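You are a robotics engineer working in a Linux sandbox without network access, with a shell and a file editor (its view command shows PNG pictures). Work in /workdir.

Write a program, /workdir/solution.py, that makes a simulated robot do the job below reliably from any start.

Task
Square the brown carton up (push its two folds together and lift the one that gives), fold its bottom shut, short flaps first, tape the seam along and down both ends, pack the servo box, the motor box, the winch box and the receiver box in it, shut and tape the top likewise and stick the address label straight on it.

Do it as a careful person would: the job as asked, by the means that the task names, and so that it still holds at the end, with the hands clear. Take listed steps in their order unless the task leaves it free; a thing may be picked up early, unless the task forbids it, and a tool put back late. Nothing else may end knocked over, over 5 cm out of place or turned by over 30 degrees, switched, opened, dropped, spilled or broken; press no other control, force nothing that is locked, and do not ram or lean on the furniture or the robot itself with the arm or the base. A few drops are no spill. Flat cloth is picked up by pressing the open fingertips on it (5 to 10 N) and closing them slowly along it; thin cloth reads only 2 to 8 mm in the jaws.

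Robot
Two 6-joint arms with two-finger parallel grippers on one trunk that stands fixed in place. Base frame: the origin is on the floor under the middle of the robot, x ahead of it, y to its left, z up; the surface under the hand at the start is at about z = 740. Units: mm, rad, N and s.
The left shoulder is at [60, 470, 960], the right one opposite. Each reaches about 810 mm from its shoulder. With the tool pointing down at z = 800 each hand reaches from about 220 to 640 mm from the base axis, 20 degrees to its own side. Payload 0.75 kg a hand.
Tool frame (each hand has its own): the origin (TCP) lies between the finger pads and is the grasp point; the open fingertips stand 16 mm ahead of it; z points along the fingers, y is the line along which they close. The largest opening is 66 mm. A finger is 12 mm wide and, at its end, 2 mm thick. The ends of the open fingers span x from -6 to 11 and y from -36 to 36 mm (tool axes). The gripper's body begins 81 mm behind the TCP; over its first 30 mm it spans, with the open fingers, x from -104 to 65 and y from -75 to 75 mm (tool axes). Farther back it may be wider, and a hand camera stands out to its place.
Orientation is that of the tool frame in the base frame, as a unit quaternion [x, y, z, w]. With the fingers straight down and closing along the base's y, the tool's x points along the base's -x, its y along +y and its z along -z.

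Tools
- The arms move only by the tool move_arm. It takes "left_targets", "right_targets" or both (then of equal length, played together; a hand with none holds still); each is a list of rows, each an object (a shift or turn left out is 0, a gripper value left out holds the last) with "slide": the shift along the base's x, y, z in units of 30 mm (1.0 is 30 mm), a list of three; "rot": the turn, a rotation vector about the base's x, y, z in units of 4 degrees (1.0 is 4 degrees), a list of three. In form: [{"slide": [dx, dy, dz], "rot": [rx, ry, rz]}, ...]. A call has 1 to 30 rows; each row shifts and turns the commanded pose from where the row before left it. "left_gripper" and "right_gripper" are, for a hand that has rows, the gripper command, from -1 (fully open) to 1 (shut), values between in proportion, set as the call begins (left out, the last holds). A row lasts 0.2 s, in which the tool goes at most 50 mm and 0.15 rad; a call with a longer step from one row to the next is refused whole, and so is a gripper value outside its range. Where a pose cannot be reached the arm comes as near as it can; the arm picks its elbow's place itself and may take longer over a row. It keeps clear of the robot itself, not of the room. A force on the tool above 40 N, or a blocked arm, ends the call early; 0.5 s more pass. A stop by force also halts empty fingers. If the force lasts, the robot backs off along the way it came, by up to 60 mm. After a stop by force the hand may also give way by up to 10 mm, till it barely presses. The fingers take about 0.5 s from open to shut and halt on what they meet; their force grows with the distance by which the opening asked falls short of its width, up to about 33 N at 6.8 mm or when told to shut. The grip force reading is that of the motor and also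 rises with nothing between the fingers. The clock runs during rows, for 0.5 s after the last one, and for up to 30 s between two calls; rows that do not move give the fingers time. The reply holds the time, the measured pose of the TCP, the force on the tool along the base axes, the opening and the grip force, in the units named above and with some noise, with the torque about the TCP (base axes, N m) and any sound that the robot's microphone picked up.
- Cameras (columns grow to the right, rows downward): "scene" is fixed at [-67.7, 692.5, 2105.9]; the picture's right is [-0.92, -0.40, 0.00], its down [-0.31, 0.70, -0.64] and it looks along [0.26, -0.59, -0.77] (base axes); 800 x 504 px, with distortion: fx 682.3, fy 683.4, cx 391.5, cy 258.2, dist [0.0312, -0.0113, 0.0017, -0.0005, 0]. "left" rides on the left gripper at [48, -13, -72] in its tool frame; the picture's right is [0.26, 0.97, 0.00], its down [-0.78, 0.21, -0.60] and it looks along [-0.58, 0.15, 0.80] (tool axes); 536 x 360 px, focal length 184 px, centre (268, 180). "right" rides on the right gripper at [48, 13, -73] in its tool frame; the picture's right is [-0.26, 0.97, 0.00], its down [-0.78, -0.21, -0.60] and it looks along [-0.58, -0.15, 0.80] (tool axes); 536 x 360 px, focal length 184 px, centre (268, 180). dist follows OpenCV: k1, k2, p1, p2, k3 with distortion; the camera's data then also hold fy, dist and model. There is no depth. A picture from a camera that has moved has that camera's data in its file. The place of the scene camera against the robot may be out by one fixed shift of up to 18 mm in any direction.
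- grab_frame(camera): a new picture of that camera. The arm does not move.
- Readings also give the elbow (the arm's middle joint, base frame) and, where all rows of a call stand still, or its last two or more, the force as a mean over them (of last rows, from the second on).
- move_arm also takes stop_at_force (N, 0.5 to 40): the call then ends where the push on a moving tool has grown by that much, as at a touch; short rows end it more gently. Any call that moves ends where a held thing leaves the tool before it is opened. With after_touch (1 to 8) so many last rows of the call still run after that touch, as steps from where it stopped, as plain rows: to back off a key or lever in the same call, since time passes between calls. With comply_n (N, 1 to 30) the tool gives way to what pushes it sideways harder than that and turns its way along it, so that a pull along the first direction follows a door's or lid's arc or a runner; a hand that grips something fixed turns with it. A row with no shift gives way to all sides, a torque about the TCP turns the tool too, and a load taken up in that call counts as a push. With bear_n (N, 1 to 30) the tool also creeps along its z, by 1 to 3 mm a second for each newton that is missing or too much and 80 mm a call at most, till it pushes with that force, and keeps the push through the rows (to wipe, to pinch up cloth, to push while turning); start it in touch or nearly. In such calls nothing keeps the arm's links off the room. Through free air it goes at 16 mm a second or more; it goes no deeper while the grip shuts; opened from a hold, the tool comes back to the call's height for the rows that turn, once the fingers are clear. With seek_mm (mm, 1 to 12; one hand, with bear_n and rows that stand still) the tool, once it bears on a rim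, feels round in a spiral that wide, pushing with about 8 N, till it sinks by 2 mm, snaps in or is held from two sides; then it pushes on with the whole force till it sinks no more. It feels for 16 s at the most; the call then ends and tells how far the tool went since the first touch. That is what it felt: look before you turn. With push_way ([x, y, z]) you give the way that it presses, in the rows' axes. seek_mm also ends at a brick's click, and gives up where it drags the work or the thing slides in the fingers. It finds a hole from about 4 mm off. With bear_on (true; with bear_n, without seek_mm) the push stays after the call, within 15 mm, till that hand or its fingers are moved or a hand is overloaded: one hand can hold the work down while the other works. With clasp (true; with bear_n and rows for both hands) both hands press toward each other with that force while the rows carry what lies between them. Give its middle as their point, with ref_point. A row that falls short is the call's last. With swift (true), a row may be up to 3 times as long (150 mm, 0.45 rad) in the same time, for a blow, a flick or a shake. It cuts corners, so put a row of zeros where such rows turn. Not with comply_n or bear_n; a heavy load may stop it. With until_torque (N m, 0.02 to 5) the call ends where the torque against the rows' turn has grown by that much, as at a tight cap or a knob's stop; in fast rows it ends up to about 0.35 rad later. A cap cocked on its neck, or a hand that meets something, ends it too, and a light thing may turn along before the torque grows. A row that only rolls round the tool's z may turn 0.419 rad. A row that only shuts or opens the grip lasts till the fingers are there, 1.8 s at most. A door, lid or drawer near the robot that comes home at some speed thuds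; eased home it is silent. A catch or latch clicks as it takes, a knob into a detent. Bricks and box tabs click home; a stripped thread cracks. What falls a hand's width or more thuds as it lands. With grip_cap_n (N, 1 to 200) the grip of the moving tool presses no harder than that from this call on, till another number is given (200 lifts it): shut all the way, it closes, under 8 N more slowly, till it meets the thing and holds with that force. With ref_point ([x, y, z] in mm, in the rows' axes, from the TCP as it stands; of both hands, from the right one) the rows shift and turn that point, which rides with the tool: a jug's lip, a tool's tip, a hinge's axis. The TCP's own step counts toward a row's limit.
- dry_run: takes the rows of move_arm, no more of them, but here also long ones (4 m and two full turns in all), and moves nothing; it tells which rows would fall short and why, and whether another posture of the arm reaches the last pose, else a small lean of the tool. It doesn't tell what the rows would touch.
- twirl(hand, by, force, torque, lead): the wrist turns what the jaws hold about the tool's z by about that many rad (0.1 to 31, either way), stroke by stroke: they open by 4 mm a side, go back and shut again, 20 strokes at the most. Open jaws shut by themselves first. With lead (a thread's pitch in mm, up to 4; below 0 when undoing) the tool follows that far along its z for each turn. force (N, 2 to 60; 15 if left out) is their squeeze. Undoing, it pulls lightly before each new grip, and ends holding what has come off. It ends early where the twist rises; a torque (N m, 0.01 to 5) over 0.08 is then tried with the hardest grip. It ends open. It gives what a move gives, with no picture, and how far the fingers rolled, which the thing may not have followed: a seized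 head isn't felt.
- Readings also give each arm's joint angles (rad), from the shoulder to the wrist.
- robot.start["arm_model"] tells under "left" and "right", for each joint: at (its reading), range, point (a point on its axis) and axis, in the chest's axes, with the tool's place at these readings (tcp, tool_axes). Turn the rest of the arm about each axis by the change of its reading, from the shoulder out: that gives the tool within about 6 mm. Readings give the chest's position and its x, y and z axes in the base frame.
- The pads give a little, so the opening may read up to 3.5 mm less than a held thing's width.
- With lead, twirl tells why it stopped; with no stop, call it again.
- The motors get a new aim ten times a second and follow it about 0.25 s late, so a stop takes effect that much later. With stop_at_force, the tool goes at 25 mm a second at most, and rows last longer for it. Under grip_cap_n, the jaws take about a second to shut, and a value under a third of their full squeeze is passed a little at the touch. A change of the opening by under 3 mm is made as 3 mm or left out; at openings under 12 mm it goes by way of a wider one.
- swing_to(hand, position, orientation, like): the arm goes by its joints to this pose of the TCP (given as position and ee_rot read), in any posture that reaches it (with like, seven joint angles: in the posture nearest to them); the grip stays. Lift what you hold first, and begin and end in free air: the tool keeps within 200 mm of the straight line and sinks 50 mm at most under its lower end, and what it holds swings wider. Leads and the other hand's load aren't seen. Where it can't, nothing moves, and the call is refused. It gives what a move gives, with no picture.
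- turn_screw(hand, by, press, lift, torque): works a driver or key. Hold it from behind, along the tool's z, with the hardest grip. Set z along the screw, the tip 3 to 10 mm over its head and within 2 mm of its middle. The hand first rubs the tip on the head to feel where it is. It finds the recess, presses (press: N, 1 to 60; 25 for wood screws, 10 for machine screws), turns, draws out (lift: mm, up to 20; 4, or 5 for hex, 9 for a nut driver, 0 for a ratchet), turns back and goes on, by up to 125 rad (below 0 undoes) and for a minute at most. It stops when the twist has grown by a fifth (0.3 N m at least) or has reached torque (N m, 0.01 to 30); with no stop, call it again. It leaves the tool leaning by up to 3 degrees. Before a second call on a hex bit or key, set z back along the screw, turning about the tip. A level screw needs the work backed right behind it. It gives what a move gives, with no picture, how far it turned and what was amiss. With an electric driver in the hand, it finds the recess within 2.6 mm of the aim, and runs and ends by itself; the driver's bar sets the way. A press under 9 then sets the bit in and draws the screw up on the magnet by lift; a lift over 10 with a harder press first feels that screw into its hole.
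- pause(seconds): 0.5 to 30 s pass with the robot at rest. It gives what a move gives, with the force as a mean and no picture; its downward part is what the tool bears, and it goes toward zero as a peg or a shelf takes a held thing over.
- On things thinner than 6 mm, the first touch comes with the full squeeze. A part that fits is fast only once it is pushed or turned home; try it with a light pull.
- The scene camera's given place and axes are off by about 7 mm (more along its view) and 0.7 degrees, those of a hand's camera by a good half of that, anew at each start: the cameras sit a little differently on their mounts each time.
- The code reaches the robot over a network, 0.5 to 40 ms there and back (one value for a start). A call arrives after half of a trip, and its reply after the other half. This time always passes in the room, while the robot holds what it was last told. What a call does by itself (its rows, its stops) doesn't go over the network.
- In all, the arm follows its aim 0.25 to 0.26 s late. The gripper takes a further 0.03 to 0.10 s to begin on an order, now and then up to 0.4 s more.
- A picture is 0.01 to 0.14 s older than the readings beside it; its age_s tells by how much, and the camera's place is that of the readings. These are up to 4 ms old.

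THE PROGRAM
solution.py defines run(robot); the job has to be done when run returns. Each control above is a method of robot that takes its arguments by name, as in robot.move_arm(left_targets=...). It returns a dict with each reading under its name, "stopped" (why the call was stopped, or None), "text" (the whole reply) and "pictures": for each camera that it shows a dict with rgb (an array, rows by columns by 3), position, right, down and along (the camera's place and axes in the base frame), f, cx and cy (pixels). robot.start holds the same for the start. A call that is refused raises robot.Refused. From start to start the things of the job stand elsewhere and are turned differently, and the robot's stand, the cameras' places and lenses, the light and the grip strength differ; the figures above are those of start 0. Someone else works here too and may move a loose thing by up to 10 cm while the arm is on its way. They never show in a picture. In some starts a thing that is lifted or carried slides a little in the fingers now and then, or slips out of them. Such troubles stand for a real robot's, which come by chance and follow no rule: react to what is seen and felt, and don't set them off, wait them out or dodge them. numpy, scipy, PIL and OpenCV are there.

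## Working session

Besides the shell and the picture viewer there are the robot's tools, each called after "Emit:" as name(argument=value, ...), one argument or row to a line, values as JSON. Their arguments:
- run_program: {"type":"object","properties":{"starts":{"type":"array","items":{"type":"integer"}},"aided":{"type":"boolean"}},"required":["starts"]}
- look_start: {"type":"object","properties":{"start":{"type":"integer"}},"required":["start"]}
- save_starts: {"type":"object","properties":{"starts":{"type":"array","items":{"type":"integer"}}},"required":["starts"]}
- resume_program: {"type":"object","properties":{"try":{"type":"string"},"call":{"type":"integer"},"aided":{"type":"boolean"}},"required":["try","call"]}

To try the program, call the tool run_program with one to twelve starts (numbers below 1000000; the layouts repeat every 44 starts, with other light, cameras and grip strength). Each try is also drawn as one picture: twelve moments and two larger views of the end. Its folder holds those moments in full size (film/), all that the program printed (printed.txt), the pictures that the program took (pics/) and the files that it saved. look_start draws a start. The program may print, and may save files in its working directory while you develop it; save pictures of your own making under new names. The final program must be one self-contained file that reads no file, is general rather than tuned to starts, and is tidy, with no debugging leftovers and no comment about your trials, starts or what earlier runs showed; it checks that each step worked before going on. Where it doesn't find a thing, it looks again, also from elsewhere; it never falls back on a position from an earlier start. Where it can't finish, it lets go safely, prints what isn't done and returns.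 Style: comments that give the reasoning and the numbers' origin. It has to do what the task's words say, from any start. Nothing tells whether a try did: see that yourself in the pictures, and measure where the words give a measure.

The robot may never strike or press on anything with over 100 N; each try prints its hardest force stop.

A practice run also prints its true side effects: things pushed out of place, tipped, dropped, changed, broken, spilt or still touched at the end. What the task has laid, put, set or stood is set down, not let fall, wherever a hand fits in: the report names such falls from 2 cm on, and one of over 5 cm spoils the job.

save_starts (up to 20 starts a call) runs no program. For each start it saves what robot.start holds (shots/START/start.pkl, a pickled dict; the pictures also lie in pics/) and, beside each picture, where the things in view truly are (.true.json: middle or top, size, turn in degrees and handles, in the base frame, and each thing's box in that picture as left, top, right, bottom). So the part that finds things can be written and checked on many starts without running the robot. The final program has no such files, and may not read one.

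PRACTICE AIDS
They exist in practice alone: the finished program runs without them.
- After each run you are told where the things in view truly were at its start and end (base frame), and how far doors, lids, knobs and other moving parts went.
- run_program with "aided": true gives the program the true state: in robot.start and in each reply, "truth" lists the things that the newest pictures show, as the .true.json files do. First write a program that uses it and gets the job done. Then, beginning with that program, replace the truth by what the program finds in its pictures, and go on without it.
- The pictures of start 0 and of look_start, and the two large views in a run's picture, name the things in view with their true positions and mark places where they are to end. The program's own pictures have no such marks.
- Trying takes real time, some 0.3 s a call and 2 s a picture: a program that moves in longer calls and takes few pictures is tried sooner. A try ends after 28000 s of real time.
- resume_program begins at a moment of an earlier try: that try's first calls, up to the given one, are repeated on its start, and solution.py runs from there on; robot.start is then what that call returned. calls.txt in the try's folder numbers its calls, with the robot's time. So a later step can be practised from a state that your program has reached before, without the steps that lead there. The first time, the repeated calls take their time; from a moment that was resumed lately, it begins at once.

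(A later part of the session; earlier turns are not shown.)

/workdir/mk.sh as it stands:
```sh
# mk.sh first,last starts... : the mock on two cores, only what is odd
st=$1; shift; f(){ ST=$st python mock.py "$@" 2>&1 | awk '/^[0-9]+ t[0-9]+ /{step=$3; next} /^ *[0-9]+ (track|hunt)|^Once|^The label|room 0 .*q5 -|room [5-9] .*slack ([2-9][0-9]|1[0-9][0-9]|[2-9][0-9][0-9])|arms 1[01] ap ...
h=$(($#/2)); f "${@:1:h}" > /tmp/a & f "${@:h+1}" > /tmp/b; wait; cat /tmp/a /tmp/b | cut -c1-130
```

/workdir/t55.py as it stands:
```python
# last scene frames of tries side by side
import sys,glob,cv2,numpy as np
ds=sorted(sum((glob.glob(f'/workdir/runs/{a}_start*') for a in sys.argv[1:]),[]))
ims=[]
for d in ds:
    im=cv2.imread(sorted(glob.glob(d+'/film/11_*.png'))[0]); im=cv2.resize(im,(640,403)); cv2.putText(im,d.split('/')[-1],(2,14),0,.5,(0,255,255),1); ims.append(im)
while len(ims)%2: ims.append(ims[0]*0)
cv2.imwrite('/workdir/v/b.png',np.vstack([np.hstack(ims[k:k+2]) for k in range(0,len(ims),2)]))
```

Emit:
run_program(
  starts=[32,33,34,35],
)

```text
start 32: the program ran to its end; ended at 1328 s after 953 calls; force stops 0; side effects: none; picture: runs/131_start32/film.png
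truly, at the start (base frame, mm): brown carton middle [391.0, -112.0, 742.0], turned -70.0 degrees; servo box middle [326.0, 204.0, 765.0], turned -84.0 degrees; brown carton inside top [349.0, -127.0, 828.0], turned -70.0 degrees; motor box middle [336.0, 104.0, 769.0], turned -84.0 degrees; winch box middle [420.0, 213.0, 767.0], turned -84.0 degrees; receiver box middle [429.0, 113.0, 761.0], turned -84.0 degrees; address label middle [571.0, 148.0, 815.0], turned -93.0 degrees; goods board middle [378.0, 158.0, 744.0], turned -84.0 degrees; label feeder middle [597.0, 146.0, 777.0], turned -93.0 degrees; brown carton left bottom flap middle [295.0, -110.0, 749.0], turned to 0.0 degrees (shut 90.0, open 0.0); brown carton front bottom flap middle [303.0, -144.0, 742.0], turned to 0.0 degrees (shut 90.0, open 0.0); brown carton left wall middle [379.0, -79.0, 749.0], turned to 2.0 degrees (shut 90.0, open 0.0); brown carton left top flap middle [464.0, -48.0, 749.0], turned to 0.0 degrees (shut 90.0, open 0.0); brown carton back bottom flap middle [361.0, -304.0, 752.0], turned to 0.0 degrees (shut 90.0, open 0.0); brown carton back wall middle [449.0, -272.0, 752.0], turned to 178.0 degrees (shut 90.0, open 0.0); brown carton front top flap middle [479.0, -80.0, 742.0], turned to 0.0 degrees (shut 90.0, open 0.0)
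truly, at the end (base frame, mm): brown carton middle [338.0, -198.0, 792.0], turned 143.0 degrees; address label middle [417.0, -94.0, 845.0], turned -127.0 degrees; red tape gun middle [593.0, -500.0, 769.0], turned 0.0 degrees; brown carton front top flap middle [364.0, -164.0, 843.0], turned to 90.1 degrees (shut 90.0, open 0.0); brown carton left top flap middle [450.0, -176.0, 839.0], turned to 89.8 degrees (shut 90.0, open 0.0); brown carton left wall middle [485.0, -201.0, 792.0], turned to 88.0 degrees (shut 90.0, open 0.0)
truly, parts that move: brown carton left bottom flap turns from 90 (shut) to 0 (open) degrees: 0 at the start, -31.6 to 97.4 on the way, 89.7 at the end; brown carton front bottom flap turns from 90 (shut) to 0 (open) degrees: 0 at the start, -1.5 to 90.3 on the way, 90 at the end; brown carton left wall turns from 90 (shut) to 0 (open) degrees: 2 at the start, 2 to 117.8 on the way, 88 at the end; brown carton left top flap turns from 90 (shut) to 0 (open) degrees: 0 at the start, 0 to 103.4 on the way, 89.8 at the end; brown carton back bottom flap turns from 90 (shut) to 0 (open) degrees: 0 at the start, -14.2 to 90.3 on the way, 90 at the end; brown carton back wall turns from 90 (shut) to 0 (open) degrees: 178 at the start, 45 to 178 on the way, 92 at the end; brown carton front top flap turns from 90 (shut) to 0 (open) degrees: 0 at the start, -17.2 to 90.3 on the way, 90.1 at the end; brown carton right wall turns from 90 (shut) to 0 (open) degrees: 2 at the start, 2 to 135 on the way, 88 at the end
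The label lies 3 mm from the middle of its flap and 0 degrees from straight.

start 33: the program ran to its end; ended at 1319 s after 954 calls; force stops 0; side effects: none; picture: runs/131_start33/film.png
truly, at the start (base frame, mm): brown carton middle [405.0, -150.0, 742.0], turned -92.0 degrees; servo box middle [342.0, 159.0, 765.0], turned -88.0 degrees; brown carton inside top [360.0, -148.0, 828.0], turned -92.0 degrees; motor box middle [346.0, 60.0, 769.0], turned -88.0 degrees; winch box middle [436.0, 163.0, 767.0], turned -88.0 degrees; receiver box middle [439.0, 63.0, 761.0], turned -88.0 degrees; address label middle [577.0, 88.0, 815.0], turned -86.0 degrees; goods board middle [391.0, 111.0, 744.0], turned -88.0 degrees; brown carton left bottom flap middle [316.0, -111.0, 749.0], turned to 0.0 degrees (shut 90.0, open 0.0); brown carton front bottom flap middle [311.0, -146.0, 742.0], turned to 0.0 degrees (shut 90.0, open 0.0); brown carton left wall middle [406.0, -115.0, 749.0], turned to 2.0 degrees (shut 90.0, open 0.0); label feeder middle [603.0, 90.0, 777.0], turned -86.0 degrees; brown carton back bottom flap middle [304.0, -316.0, 752.0], turned to 0.0 degrees (shut 90.0, open 0.0); brown carton left top flap middle [496.0, -118.0, 749.0], turned to 0.0 degrees (shut 90.0, open 0.0); brown carton back wall middle [398.0, -320.0, 752.0], turned to 178.0 degrees (shut 90.0, open 0.0); brown carton front top flap middle [499.0, -153.0, 742.0], turned to 0.0 degrees (shut 90.0, open 0.0)
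truly, at the end (base frame, mm): brown carton middle [457.0, -92.0, 792.0], turned -38.0 degrees; address label middle [430.0, -126.0, 845.0], turned -128.0 degrees; red tape gun middle [457.0, -507.0, 769.0], turned 6.0 degrees; brown carton back top flap middle [377.0, -195.0, 843.0], turned to 89.8 degrees (shut 90.0, open 0.0); brown carton back wall middle [350.0, -229.0, 792.0], turned to 90.0 degrees (shut 90.0, open 0.0); brown carton right top flap middle [466.0, -209.0, 839.0], turned to 89.9 degrees (shut 90.0, open 0.0); brown carton right wall middle [499.0, -236.0, 792.0], turned to 90.0 degrees (shut 90.0, open 0.0)
truly, parts that move: brown carton left bottom flap turns from 90 (shut) to 0 (open) degrees: 0 at the start, -29.1 to 101.4 on the way, 89.7 at the end; brown carton front bottom flap turns from 90 (shut) to 0 (open) degrees: 0 at the start, -1.2 to 90.3 on the way, 90 at the end; brown carton left wall turns from 90 (shut) to 0 (open) degrees: 2 at the start, 2 to 135 on the way, 90 at the end; brown carton back bottom flap turns from 90 (shut) to 0 (open) degrees: 0 at the start, -14.8 to 90.3 on the way, 90 at the end; brown carton left top flap turns from 90 (shut) to 0 (open) degrees: 0 at the start, 0 to 91.3 on the way, 89.9 at the end; brown carton back wall turns from 90 (shut) to 0 (open) degrees: 178 at the start, 45 to 178 on the way, 90 at the end; brown carton front top flap turns from 90 (shut) to 0 (open) degrees: 0 at the start, -16.2 to 90.3 on the way, 90.2 at the end; brown carton right bottom flap turns from 90 (shut) to 0 (open) degrees: -0 at the start, -0 to 101.1 on the way, 89.7 at the end
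The label lies 0 mm from the middle of its flap and 0 degrees from straight.

start 34: the program ran to its end; ended at 1353 s after 966 calls; force stops 0; side effects: none; picture: runs/131_start34/film.png
truly, at the start (base frame, mm): brown carton middle [445.0, -148.0, 742.0], turned -90.0 degrees; servo box middle [336.0, 163.0, 765.0], turned -95.0 degrees; brown carton inside top [400.0, -148.0, 828.0], turned -90.0 degrees; motor box middle [326.0, 63.0, 769.0], turned -95.0 degrees; winch box middle [429.0, 154.0, 767.0], turned -95.0 degrees; receiver box middle [420.0, 54.0, 761.0], turned -95.0 degrees; address label middle [569.0, 82.0, 815.0], turned -90.0 degrees; goods board middle [378.0, 109.0, 744.0], turned -95.0 degrees; brown carton left bottom flap middle [355.0, -113.0, 749.0], turned to 0.0 degrees (shut 90.0, open 0.0); brown carton back bottom flap middle [351.0, -318.0, 752.0], turned to 0.0 degrees (shut 90.0, open 0.0); brown carton front bottom flap middle [351.0, -148.0, 742.0], turned to 0.0 degrees (shut 90.0, open 0.0); label feeder middle [595.0, 82.0, 777.0], turned -90.0 degrees; brown carton left wall middle [445.0, -113.0, 749.0], turned to 2.0 degrees (shut 90.0, open 0.0); brown carton back wall middle [445.0, -318.0, 752.0], turned to 178.0 degrees (shut 90.0, open 0.0); brown carton right bottom flap middle [355.0, -353.0, 745.0], turned to -0.0 degrees (shut 90.0, open 0.0); brown carton left top flap middle [535.0, -113.0, 749.0], turned to 0.0 degrees (shut 90.0, open 0.0)
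truly, at the end (base frame, mm): brown carton middle [432.0, -90.0, 792.0], turned -38.0 degrees; address label middle [406.0, -126.0, 845.0], turned -127.0 degrees; red tape gun middle [439.0, -525.0, 769.0], turned 15.0 degrees; brown carton back top flap middle [355.0, -195.0, 843.0], turned to 89.8 degrees (shut 90.0, open 0.0); brown carton back wall middle [329.0, -229.0, 792.0], turned to 91.4 degrees (shut 90.0, open 0.0); brown carton right top flap middle [442.0, -208.0, 839.0], turned to 89.9 degrees (shut 90.0, open 0.0); brown carton right wall middle [477.0, -234.0, 792.0], turned to 88.6 degrees (shut 90.0, open 0.0)
truly, parts that move: brown carton left bottom flap turns from 90 (shut) to 0 (open) degrees: 0 at the start, -41.8 to 99.4 on the way, 89.7 at the end; brown carton back bottom flap turns from 90 (shut) to 0 (open) degrees: 0 at the start, -15.8 to 90.3 on the way, 90 at the end; brown carton front bottom flap turns from 90 (shut) to 0 (open) degrees: 0 at the start, -1.2 to 90.3 on the way, 90 at the end; brown carton left wall turns from 90 (shut) to 0 (open) degrees: 2 at the start, 2 to 113.3 on the way, 88.6 at the end; brown carton back wall turns from 90 (shut) to 0 (open) degrees: 178 at the start, 45 to 178 on the way, 91.4 at the end; brown carton right bottom flap turns from 90 (shut) to 0 (open) degrees: -0 at the start, -6.2 to 103.5 on the way, 89.7 at the end; brown carton left top flap turns from 90 (shut) to 0 (open) degrees: 0 at the start, 0 to 90 on the way, 89.9 at the end; brown carton back top flap turns from 90 (shut) to 0 (open) degrees: 0 at the start, 0 to 90.3 on the way, 89.8 at the end
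Once more, as the right hand has no room for its next step.
Once more, as the right hand has no room for its next step.
The label lies 1 mm from the middle of its flap and 1 degrees from straight.

start 35: the program ran to its end; ended at 1419 s after 1048 calls; force stops 0; side effects: none; picture: runs/131_start35/film.png
truly, at the start (base frame, mm): brown carton middle [444.0, -90.0, 742.0], turned -85.0 degrees; servo box middle [397.0, 260.0, 765.0], turned -90.0 degrees; brown carton inside top [400.0, -94.0, 828.0], turned -85.0 degrees; motor box middle [397.0, 160.0, 769.0], turned -90.0 degrees; winch box middle [491.0, 260.0, 767.0], turned -90.0 degrees; receiver box middle [491.0, 160.0, 761.0], turned -90.0 degrees; address label middle [619.0, 182.0, 815.0], turned -90.0 degrees; goods board middle [444.0, 210.0, 744.0], turned -90.0 degrees; brown carton front bottom flap middle [351.0, -98.0, 742.0], turned to 0.0 degrees (shut 90.0, open 0.0); brown carton left bottom flap middle [352.0, -63.0, 749.0], turned to 0.0 degrees (shut 90.0, open 0.0); brown carton back bottom flap middle [366.0, -267.0, 752.0], turned to 0.0 degrees (shut 90.0, open 0.0); brown carton left wall middle [441.0, -55.0, 749.0], turned to 2.0 degrees (shut 90.0, open 0.0); brown carton back wall middle [460.0, -259.0, 752.0], turned to 178.0 degrees (shut 90.0, open 0.0); label feeder middle [645.0, 182.0, 777.0], turned -90.0 degrees; brown carton left top flap middle [531.0, -46.0, 749.0], turned to 0.0 degrees (shut 90.0, open 0.0); brown carton front top flap middle [538.0, -81.0, 742.0], turned to 0.0 degrees (shut 90.0, open 0.0)
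truly, at the end (base frame, mm): brown carton middle [477.0, -67.0, 792.0], turned -37.0 degrees; address label middle [452.0, -102.0, 845.0], turned -127.0 degrees; red tape gun middle [574.0, -435.0, 769.0], turned -2.0 degrees; brown carton back wall middle [377.0, -209.0, 792.0], turned to 91.7 degrees (shut 90.0, open 0.0); brown carton back top flap middle [403.0, -174.0, 843.0], turned to 89.8 degrees (shut 90.0, open 0.0); brown carton right top flap middle [490.0, -186.0, 839.0], turned to 89.9 degrees (shut 90.0, open 0.0)
truly, parts that move: brown carton front bottom flap turns from 90 (shut) to 0 (open) degrees: 0 at the start, -1.5 to 90.3 on the way, 90 at the end; brown carton left bottom flap turns from 90 (shut) to 0 (open) degrees: 0 at the start, -31.5 to 94.7 on the way, 89.7 at the end; brown carton back bottom flap turns from 90 (shut) to 0 (open) degrees: 0 at the start, -16.3 to 90.3 on the way, 90 at the end; brown carton left wall turns from 90 (shut) to 0 (open) degrees: 2 at the start, 2 to 113.2 on the way, 88.3 at the end; brown carton back wall turns from 90 (shut) to 0 (open) degrees: 178 at the start, 45 to 178 on the way, 91.7 at the end; brown carton left top flap turns from 90 (shut) to 0 (open) degrees: 0 at the start, 0 to 92.9 on the way, 89.9 at the end; brown carton front top flap turns from 90 (shut) to 0 (open) degrees: 0 at the start, -16.5 to 90.3 on the way, 90.2 at the end; brown carton back top flap turns from 90 (shut) to 0 (open) degrees: 0 at the start, -0.6 to 90.3 on the way, 89.8 at the end
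The label lies 1 mm from the middle of its flap and 0 degrees from straight.
```

```bash
cd /workdir; cmp solution.py old/clean_131.py && echo same; bash mk.sh 1,10 2 9 2>&1 | tail -6; python t47.py 131; python t55.py 131; tail -n 5 runs/131_start3*/printed.txt
```

```text
same
   run_tape: MOCK: arms 9 apart at 128
   run_tape: MOCK: arms 9 apart at 328
2 DONE 389 calls 896 s; cpu 14
   run_tape: MOCK: arms 9 apart at 128
   run_tape: MOCK: arms 9 apart at 328
9 DONE 389 calls 906 s; cpu 13
==> runs/131_start32/printed.txt <==
The label lies 3 mm from the middle of its flap and 0 degrees from straight.

==> runs/131_start33/printed.txt <==
The label lies 0 mm from the middle of its flap and 0 degrees from straight.

==> runs/131_start34/printed.txt <==
Once more, as the right hand has no room for its next step.
Once more, as the right hand has no room for its next step.
The label lies 1 mm from the middle of its flap and 1 degrees from straight.

==> runs/131_start35/printed.txt <==
The label lies 1 mm from the middle of its flap and 0 degrees from straight.
```

View /workdir/v/a.png

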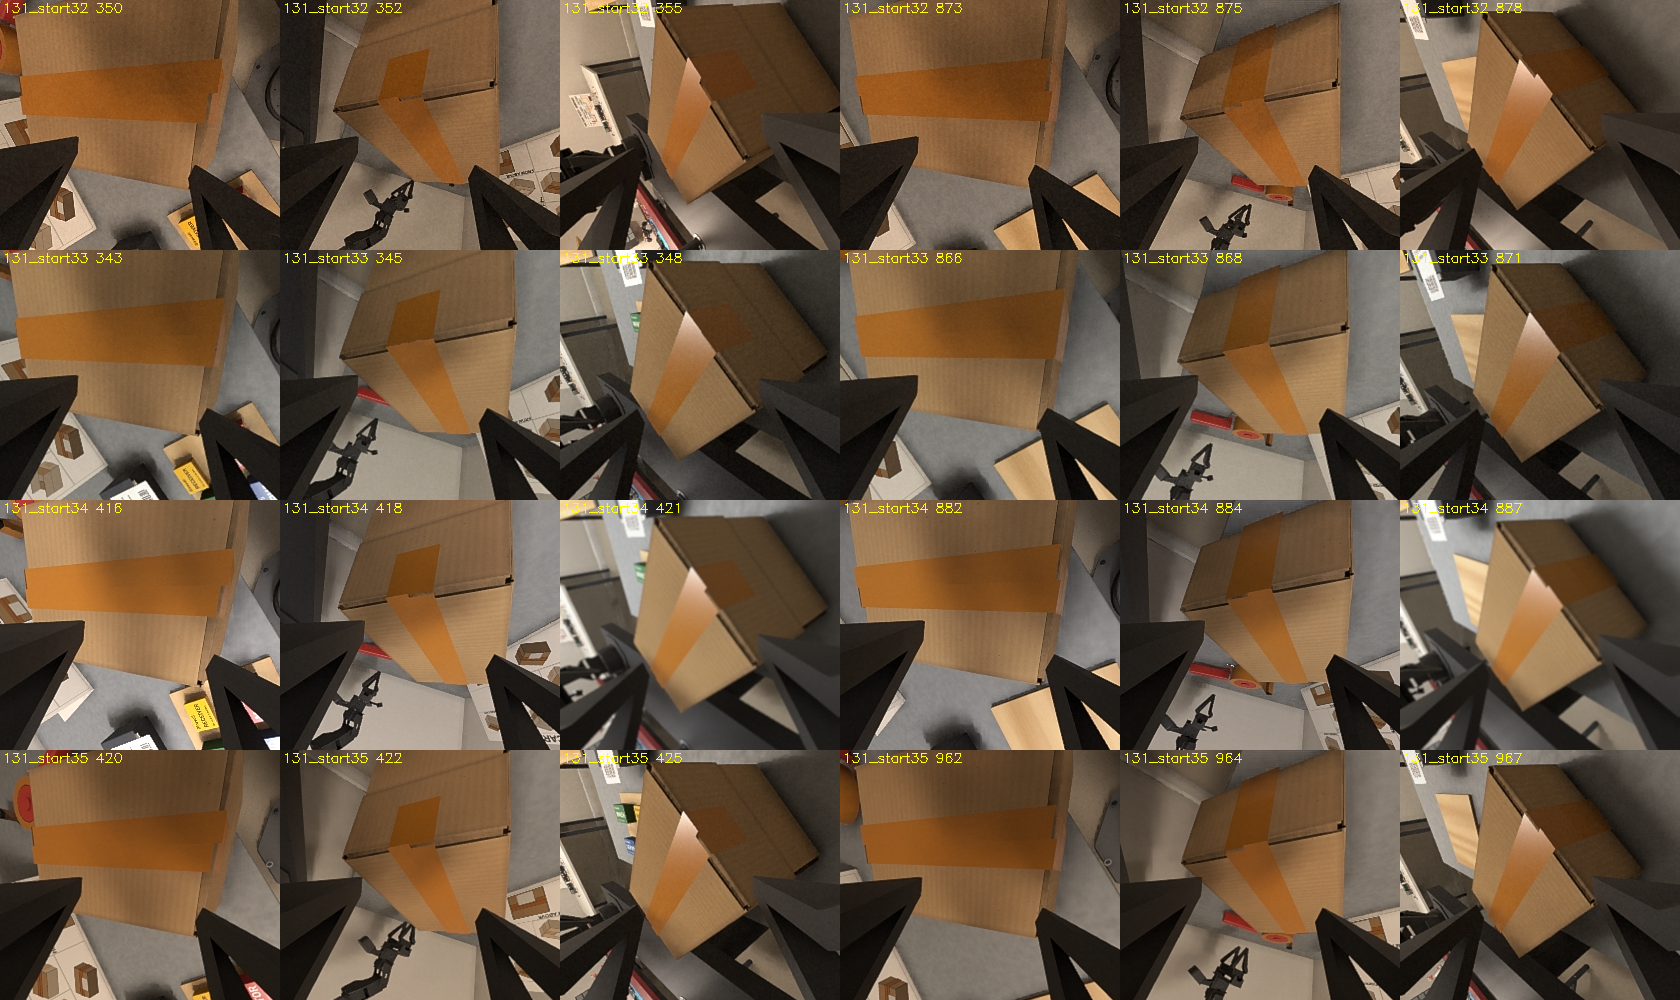

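View /workdir/v/b.png

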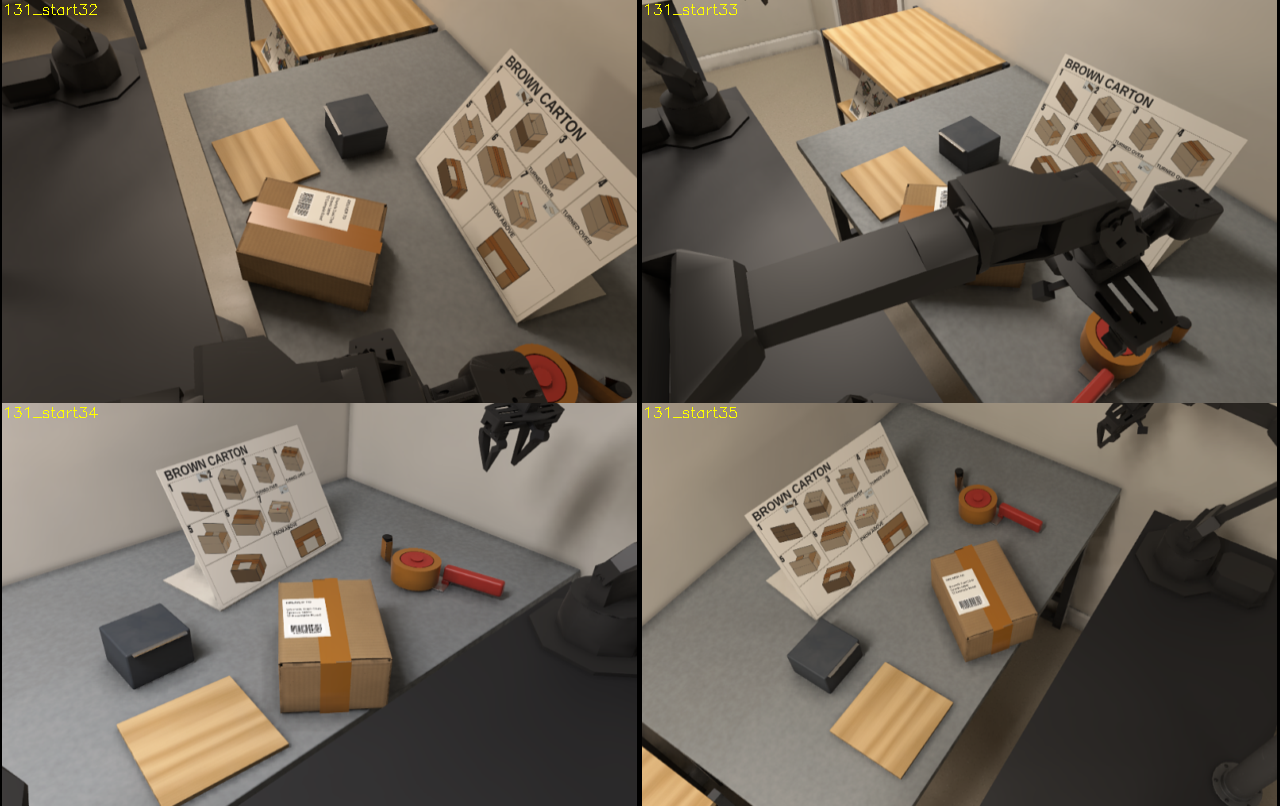

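```bash
cd /workdir && cmp solution.py old/clean_131.py && echo same && wc -l solution.py
```

```text
same
2924 solution.py
```

Emit:
run_program(
  starts=[36,37,38,39],
)

```text
start 36: the program ran to its end; ended at 1630 s after 1168 calls; force stops 1, the hardest at 44 N; side effects: none; picture: runs/132_start36/film.png
truly, at the start (base frame, mm): brown carton middle [346.0, -206.0, 742.0], turned -80.0 degrees; servo box middle [285.0, 92.0, 765.0], turned -86.0 degrees; brown carton inside top [302.0, -214.0, 828.0], turned -80.0 degrees; motor box middle [292.0, -8.0, 769.0], turned -86.0 degrees; winch box middle [379.0, 98.0, 767.0], turned -86.0 degrees; receiver box middle [386.0, -2.0, 761.0], turned -86.0 degrees; address label middle [519.0, 32.0, 815.0], turned -90.0 degrees; brown carton left wall middle [340.0, -172.0, 749.0], turned to 2.0 degrees (shut 90.0, open 0.0); brown carton left bottom flap middle [251.0, -188.0, 749.0], turned to 0.0 degrees (shut 90.0, open 0.0); brown carton left top flap middle [428.0, -156.0, 749.0], turned to 0.0 degrees (shut 90.0, open 0.0); brown carton front bottom flap middle [254.0, -223.0, 742.0], turned to 0.0 degrees (shut 90.0, open 0.0); brown carton front top flap middle [438.0, -189.0, 742.0], turned to 0.0 degrees (shut 90.0, open 0.0); brown carton back wall middle [377.0, -373.0, 752.0], turned to 178.0 degrees (shut 90.0, open 0.0); goods board middle [336.0, 45.0, 744.0], turned -86.0 degrees; brown carton back bottom flap middle [284.0, -390.0, 752.0], turned to 0.0 degrees (shut 90.0, open 0.0); brown carton back top flap middle [469.0, -356.0, 752.0], turned to 0.0 degrees (shut 90.0, open 0.0)
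truly, at the end (base frame, mm): brown carton middle [412.0, -144.0, 792.0], turned -35.0 degrees; address label middle [389.0, -181.0, 845.0], turned -125.0 degrees; red tape gun middle [388.0, -602.0, 769.0], turned 10.0 degrees; brown carton back top flap middle [339.0, -252.0, 843.0], turned to 89.8 degrees (shut 90.0, open 0.0); brown carton back wall middle [315.0, -288.0, 792.0], turned to 90.5 degrees (shut 90.0, open 0.0); brown carton right top flap middle [428.0, -261.0, 839.0], turned to 89.9 degrees (shut 90.0, open 0.0); brown carton right wall middle [464.0, -285.0, 792.0], turned to 89.5 degrees (shut 90.0, open 0.0); brown carton front top flap middle [388.0, -180.0, 843.0], turned to 90.2 degrees (shut 90.0, open 0.0); brown carton left top flap middle [299.0, -171.0, 839.0], turned to 89.9 degrees (shut 90.0, open 0.0)
truly, parts that move: brown carton left wall turns from 90 (shut) to 0 (open) degrees: 2 at the start, 2 to 135 on the way, 89.5 at the end; brown carton left bottom flap turns from 90 (shut) to 0 (open) degrees: 0 at the start, -40.7 to 97.3 on the way, 89.7 at the end; brown carton left top flap turns from 90 (shut) to 0 (open) degrees: 0 at the start, 0 to 90 on the way, 89.9 at the end; brown carton front bottom flap turns from 90 (shut) to 0 (open) degrees: 0 at the start, -1 to 90.3 on the way, 90 at the end; brown carton front top flap turns from 90 (shut) to 0 (open) degrees: 0 at the start, -15.3 to 90.3 on the way, 90.2 at the end; brown carton back wall turns from 90 (shut) to 0 (open) degrees: 178 at the start, 45 to 178 on the way, 90.5 at the end; brown carton back bottom flap turns from 90 (shut) to 0 (open) degrees: 0 at the start, -18 to 90.3 on the way, 90 at the end; brown carton back top flap turns from 90 (shut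) to 0 (open) degrees: 0 at the start, 0 to 90.3 on the way, 89.8 at the end
Once more, as the right hand was stopped.
Once more, as a flap has not stayed down.
Once more, as a flap has not stayed down.
Once more, as a flap has not stayed down.
Once more, as a flap has not stayed down.
Once more, as a flap has not stayed down.
Once more, as a flap has not stayed down.
Once more, as a flap has not stayed down.
The label lies 1 mm from the middle of its flap and 0 degrees from straight.

start 37: the program ran to its end; ended at 1395 s after 979 calls; force stops 0; side effects: none; picture: runs/132_start37/film.png
truly, at the start (base frame, mm): brown carton middle [418.0, -208.0, 742.0], turned -83.0 degrees; servo box middle [324.0, 97.0, 765.0], turned -84.0 degrees; brown carton inside top [374.0, -213.0, 828.0], turned -83.0 degrees; motor box middle [335.0, -2.0, 769.0], turned -84.0 degrees; winch box middle [417.0, 108.0, 767.0], turned -84.0 degrees; receiver box middle [429.0, 9.0, 761.0], turned -84.0 degrees; address label middle [572.0, 54.0, 815.0], turned -90.0 degrees; brown carton back wall middle [439.0, -376.0, 752.0], turned to 178.0 degrees (shut 90.0, open 0.0); brown carton back top flap middle [532.0, -365.0, 752.0], turned to 0.0 degrees (shut 90.0, open 0.0); goods board middle [376.0, 53.0, 744.0], turned -84.0 degrees; brown carton right wall middle [443.0, -412.0, 745.0], turned to 2.0 degrees (shut 90.0, open 0.0); brown carton back bottom flap middle [346.0, -388.0, 752.0], turned to 0.0 degrees (shut 90.0, open 0.0); brown carton left wall middle [413.0, -173.0, 749.0], turned to 2.0 degrees (shut 90.0, open 0.0); brown carton right top flap middle [532.0, -400.0, 745.0], turned to -0.0 degrees (shut 90.0, open 0.0); brown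 carton front top flap middle [511.0, -196.0, 742.0], turned to 0.0 degrees (shut 90.0, open 0.0); brown carton left top flap middle [503.0, -162.0, 749.0], turned to 0.0 degrees (shut 90.0, open 0.0)
truly, at the end (base frame, mm): brown carton middle [432.0, -143.0, 792.0], turned -38.0 degrees; address label middle [409.0, -180.0, 845.0], turned -127.0 degrees; red tape gun middle [456.0, -592.0, 769.0], turned 16.0 degrees; brown carton back top flap middle [356.0, -249.0, 843.0], turned to 89.9 degrees (shut 90.0, open 0.0); brown carton back wall middle [329.0, -283.0, 792.0], turned to 91.7 degrees (shut 90.0, open 0.0); brown carton right top flap middle [442.0, -262.0, 839.0], turned to 89.9 degrees (shut 90.0, open 0.0); brown carton right wall middle [477.0, -288.0, 792.0], turned to 88.3 degrees (shut 90.0, open 0.0); brown carton front top flap middle [406.0, -177.0, 843.0], turned to 90.2 degrees (shut 90.0, open 0.0); brown carton left top flap middle [319.0, -163.0, 839.0], turned to 89.9 degrees (shut 90.0, open 0.0)
truly, parts that move: brown carton back wall turns from 90 (shut) to 0 (open) degrees: 178 at the start, 45 to 178 on the way, 91.7 at the end; brown carton back top flap turns from 90 (shut) to 0 (open) degrees: 0 at the start, 0 to 90.3 on the way, 89.9 at the end; brown carton right wall turns from 90 (shut) to 0 (open) degrees: 2 at the start, 2 to 135 on the way, 88.3 at the end; brown carton back bottom flap turns from 90 (shut) to 0 (open) degrees: 0 at the start, -15.8 to 90.3 on the way, 90 at the end; brown carton left wall turns from 90 (shut) to 0 (open) degrees: 2 at the start, 2 to 113.6 on the way, 88.3 at the end; brown carton right top flap turns from 90 (shut) to 0 (open) degrees: -0 at the start, -0 to 102.9 on the way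, 89.9 at the end; brown carton front top flap turns from 90 (shut) to 0 (open) degrees: 0 at the start, -16.8 to 90.3 on the way, 90.2 at the end; brown carton left top flap turns from 90 (shut) to 0 (open) degrees: 0 at the start, 0 to 92.1 on the way, 89.9 at the end
Once more, as the left hand has no room for its next step.
The label lies 4 mm from the middle of its flap and 1 degrees from straight.

start 38: the program ran to its end; ended at 1220 s after 867 calls; force stops 0; side effects: none; picture: runs/132_start38/film.png
truly, at the start (base frame, mm): servo box middle [293.0, 157.0, 765.0], turned -90.0 degrees; brown carton inside top [350.0, -148.0, 828.0], turned -90.0 degrees; motor box middle [293.0, 57.0, 769.0], turned -90.0 degrees; winch box middle [387.0, 157.0, 767.0], turned -90.0 degrees; receiver box middle [387.0, 57.0, 761.0], turned -90.0 degrees; address label middle [519.0, 82.0, 815.0], turned -90.0 degrees; brown carton back wall middle [395.0, -318.0, 752.0], turned to 178.0 degrees (shut 90.0, open 0.0); brown carton back top flap middle [489.0, -318.0, 752.0], turned to 0.0 degrees (shut 90.0, open 0.0); brown carton front top flap middle [489.0, -148.0, 742.0], turned to 0.0 degrees (shut 90.0, open 0.0); brown carton left wall middle [395.0, -113.0, 749.0], turned to 2.0 degrees (shut 90.0, open 0.0); brown carton left top flap middle [485.0, -113.0, 749.0], turned to 0.0 degrees (shut 90.0, open 0.0); brown carton right wall middle [395.0, -353.0, 745.0], turned to 2.0 degrees (shut 90.0, open 0.0); brown carton right top flap middle [485.0, -353.0, 745.0], turned to -0.0 degrees (shut 90.0, open 0.0); brown carton back bottom flap middle [301.0, -318.0, 752.0], turned to 0.0 degrees (shut 90.0, open 0.0); brown carton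 front bottom flap middle [301.0, -148.0, 742.0], turned to 0.0 degrees (shut 90.0, open 0.0); brown carton left bottom flap middle [305.0, -113.0, 749.0], turned to 0.0 degrees (shut 90.0, open 0.0)
truly, at the end (base frame, mm): brown carton middle [403.0, -87.0, 792.0], turned -38.0 degrees; address label middle [377.0, -123.0, 845.0], turned -128.0 degrees; red tape gun middle [421.0, -549.0, 769.0], turned 11.0 degrees; brown carton right top flap middle [412.0, -205.0, 839.0], turned to 89.9 degrees (shut 90.0, open 0.0); brown carton back top flap middle [323.0, -191.0, 843.0], turned to 89.8 degrees (shut 90.0, open 0.0); brown carton back wall middle [297.0, -225.0, 792.0], turned to 90.4 degrees (shut 90.0, open 0.0); brown carton right wall middle [446.0, -231.0, 792.0], turned to 89.6 degrees (shut 90.0, open 0.0)
truly, parts that move: brown carton back wall turns from 90 (shut) to 0 (open) degrees: 178 at the start, 45 to 178 on the way, 90.4 at the end; brown carton back top flap turns from 90 (shut) to 0 (open) degrees: 0 at the start, 0 to 90.3 on the way, 89.8 at the end; brown carton front top flap turns from 90 (shut) to 0 (open) degrees: 0 at the start, -14.4 to 90.3 on the way, 90.2 at the end; brown carton left wall turns from 90 (shut) to 0 (open) degrees: 2 at the start, 2 to 116.1 on the way, 89.6 at the end; brown carton left top flap turns from 90 (shut) to 0 (open) degrees: 0 at the start, 0 to 90.7 on the way, 89.9 at the end; brown carton right wall turns from 90 (shut) to 0 (open) degrees: 2 at the start, 2 to 135 on the way, 89.6 at the end; brown carton right top flap turns from 90 (shut) to 0 (open) degrees: -0 at the start, -0 to 104.2 on the way, 89.9 at the end; brown carton back bottom flap turns from 90 (shut) to 0 (open) degrees: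 0 at the start, -15.2 to 90.3 on the way, 90 at the end
The label lies 2 mm from the middle of its flap and 0 degrees from straight.

start 39: the program ran to its end; ended at 1311 s after 933 calls; force stops 0; side effects: none; picture: runs/132_start39/film.png
truly, at the start (base frame, mm): brown carton middle [445.0, -48.0, 742.0], turned -90.0 degrees; servo box middle [343.0, 257.0, 765.0], turned -90.0 degrees; brown carton inside top [400.0, -48.0, 828.0], turned -90.0 degrees; motor box middle [343.0, 157.0, 769.0], turned -90.0 degrees; winch box middle [437.0, 257.0, 767.0], turned -90.0 degrees; receiver box middle [437.0, 157.0, 761.0], turned -90.0 degrees; address label middle [569.0, 182.0, 815.0], turned -90.0 degrees; brown carton front bottom flap middle [351.0, -48.0, 742.0], turned to 0.0 degrees (shut 90.0, open 0.0); brown carton left bottom flap middle [355.0, -13.0, 749.0], turned to 0.0 degrees (shut 90.0, open 0.0); brown carton back bottom flap middle [351.0, -218.0, 752.0], turned to 0.0 degrees (shut 90.0, open 0.0); goods board middle [390.0, 207.0, 744.0], turned -90.0 degrees; brown carton left wall middle [445.0, -13.0, 749.0], turned to 2.0 degrees (shut 90.0, open 0.0); brown carton back wall middle [445.0, -218.0, 752.0], turned to 178.0 degrees (shut 90.0, open 0.0); brown carton left top flap middle [535.0, -13.0, 749.0], turned to 0.0 degrees (shut 90.0, open 0.0); brown carton front top flap middle [539.0, -48.0, 742.0], turned to 0.0 degrees (shut 90.0, open 0.0); label feeder middle [595.0, 182.0, 777.0], turned -90.0 degrees
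truly, at the end (base frame, mm): address label middle [430.0, -99.0, 845.0], turned -127.0 degrees; red tape gun middle [468.0, -455.0, 769.0], turned 9.0 degrees; brown carton back wall middle [353.0, -202.0, 792.0], turned to 90.6 degrees (shut 90.0, open 0.0); brown carton back top flap middle [379.0, -168.0, 843.0], turned to 89.8 degrees (shut 90.0, open 0.0); brown carton right top flap middle [467.0, -180.0, 839.0], turned to 89.9 degrees (shut 90.0, open 0.0); brown carton right wall middle [502.0, -206.0, 792.0], turned to 89.4 degrees (shut 90.0, open 0.0)
truly, parts that move: brown carton front bottom flap turns from 90 (shut) to 0 (open) degrees: 0 at the start, -2.4 to 90.3 on the way, 90 at the end; brown carton left bottom flap turns from 90 (shut) to 0 (open) degrees: 0 at the start, -30 to 100.3 on the way, 89.7 at the end; brown carton back bottom flap turns from 90 (shut) to 0 (open) degrees: 0 at the start, -15.3 to 90.3 on the way, 90 at the end; brown carton left wall turns from 90 (shut) to 0 (open) degrees: 2 at the start, 2 to 110.8 on the way, 89.4 at the end; brown carton back wall turns from 90 (shut) to 0 (open) degrees: 178 at the start, 45 to 178 on the way, 90.6 at the end; brown carton left top flap turns from 90 (shut) to 0 (open) degrees: 0 at the start, 0 to 90 on the way, 89.9 at the end; brown carton front top flap turns from 90 (shut) to 0 (open) degrees: 0 at the start, -15.8 to 90.3 on the way, 90.2 at the end; brown carton back top flap turns from 90 (shut) to 0 (open) degrees: 0 at the start, 0 to 90.3 on the way, 89.8 at the end
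The label lies 2 mm from the middle of its flap and 0 degrees from straight.
```

```bash
cd /workdir && cmp solution.py old/clean_131.py && echo same; python t47.py 132; python t55.py 132; ls v; cat runs/132_start36/printed.txt
```

```text
same
a.png
b.png
c.png
f1left.png
f1right.png
f5left.png
f5right.png
m.png
m2.png
m3.png
Once more, as the right hand was stopped.
Once more, as a flap has not stayed down.
Once more, as a flap has not stayed down.
Once more, as a flap has not stayed down.
Once more, as a flap has not stayed down.
Once more, as a flap has not stayed down.
Once more, as a flap has not stayed down.
Once more, as a flap has not stayed down.
The label lies 1 mm from the middle of its flap and 0 degrees from straight.
```

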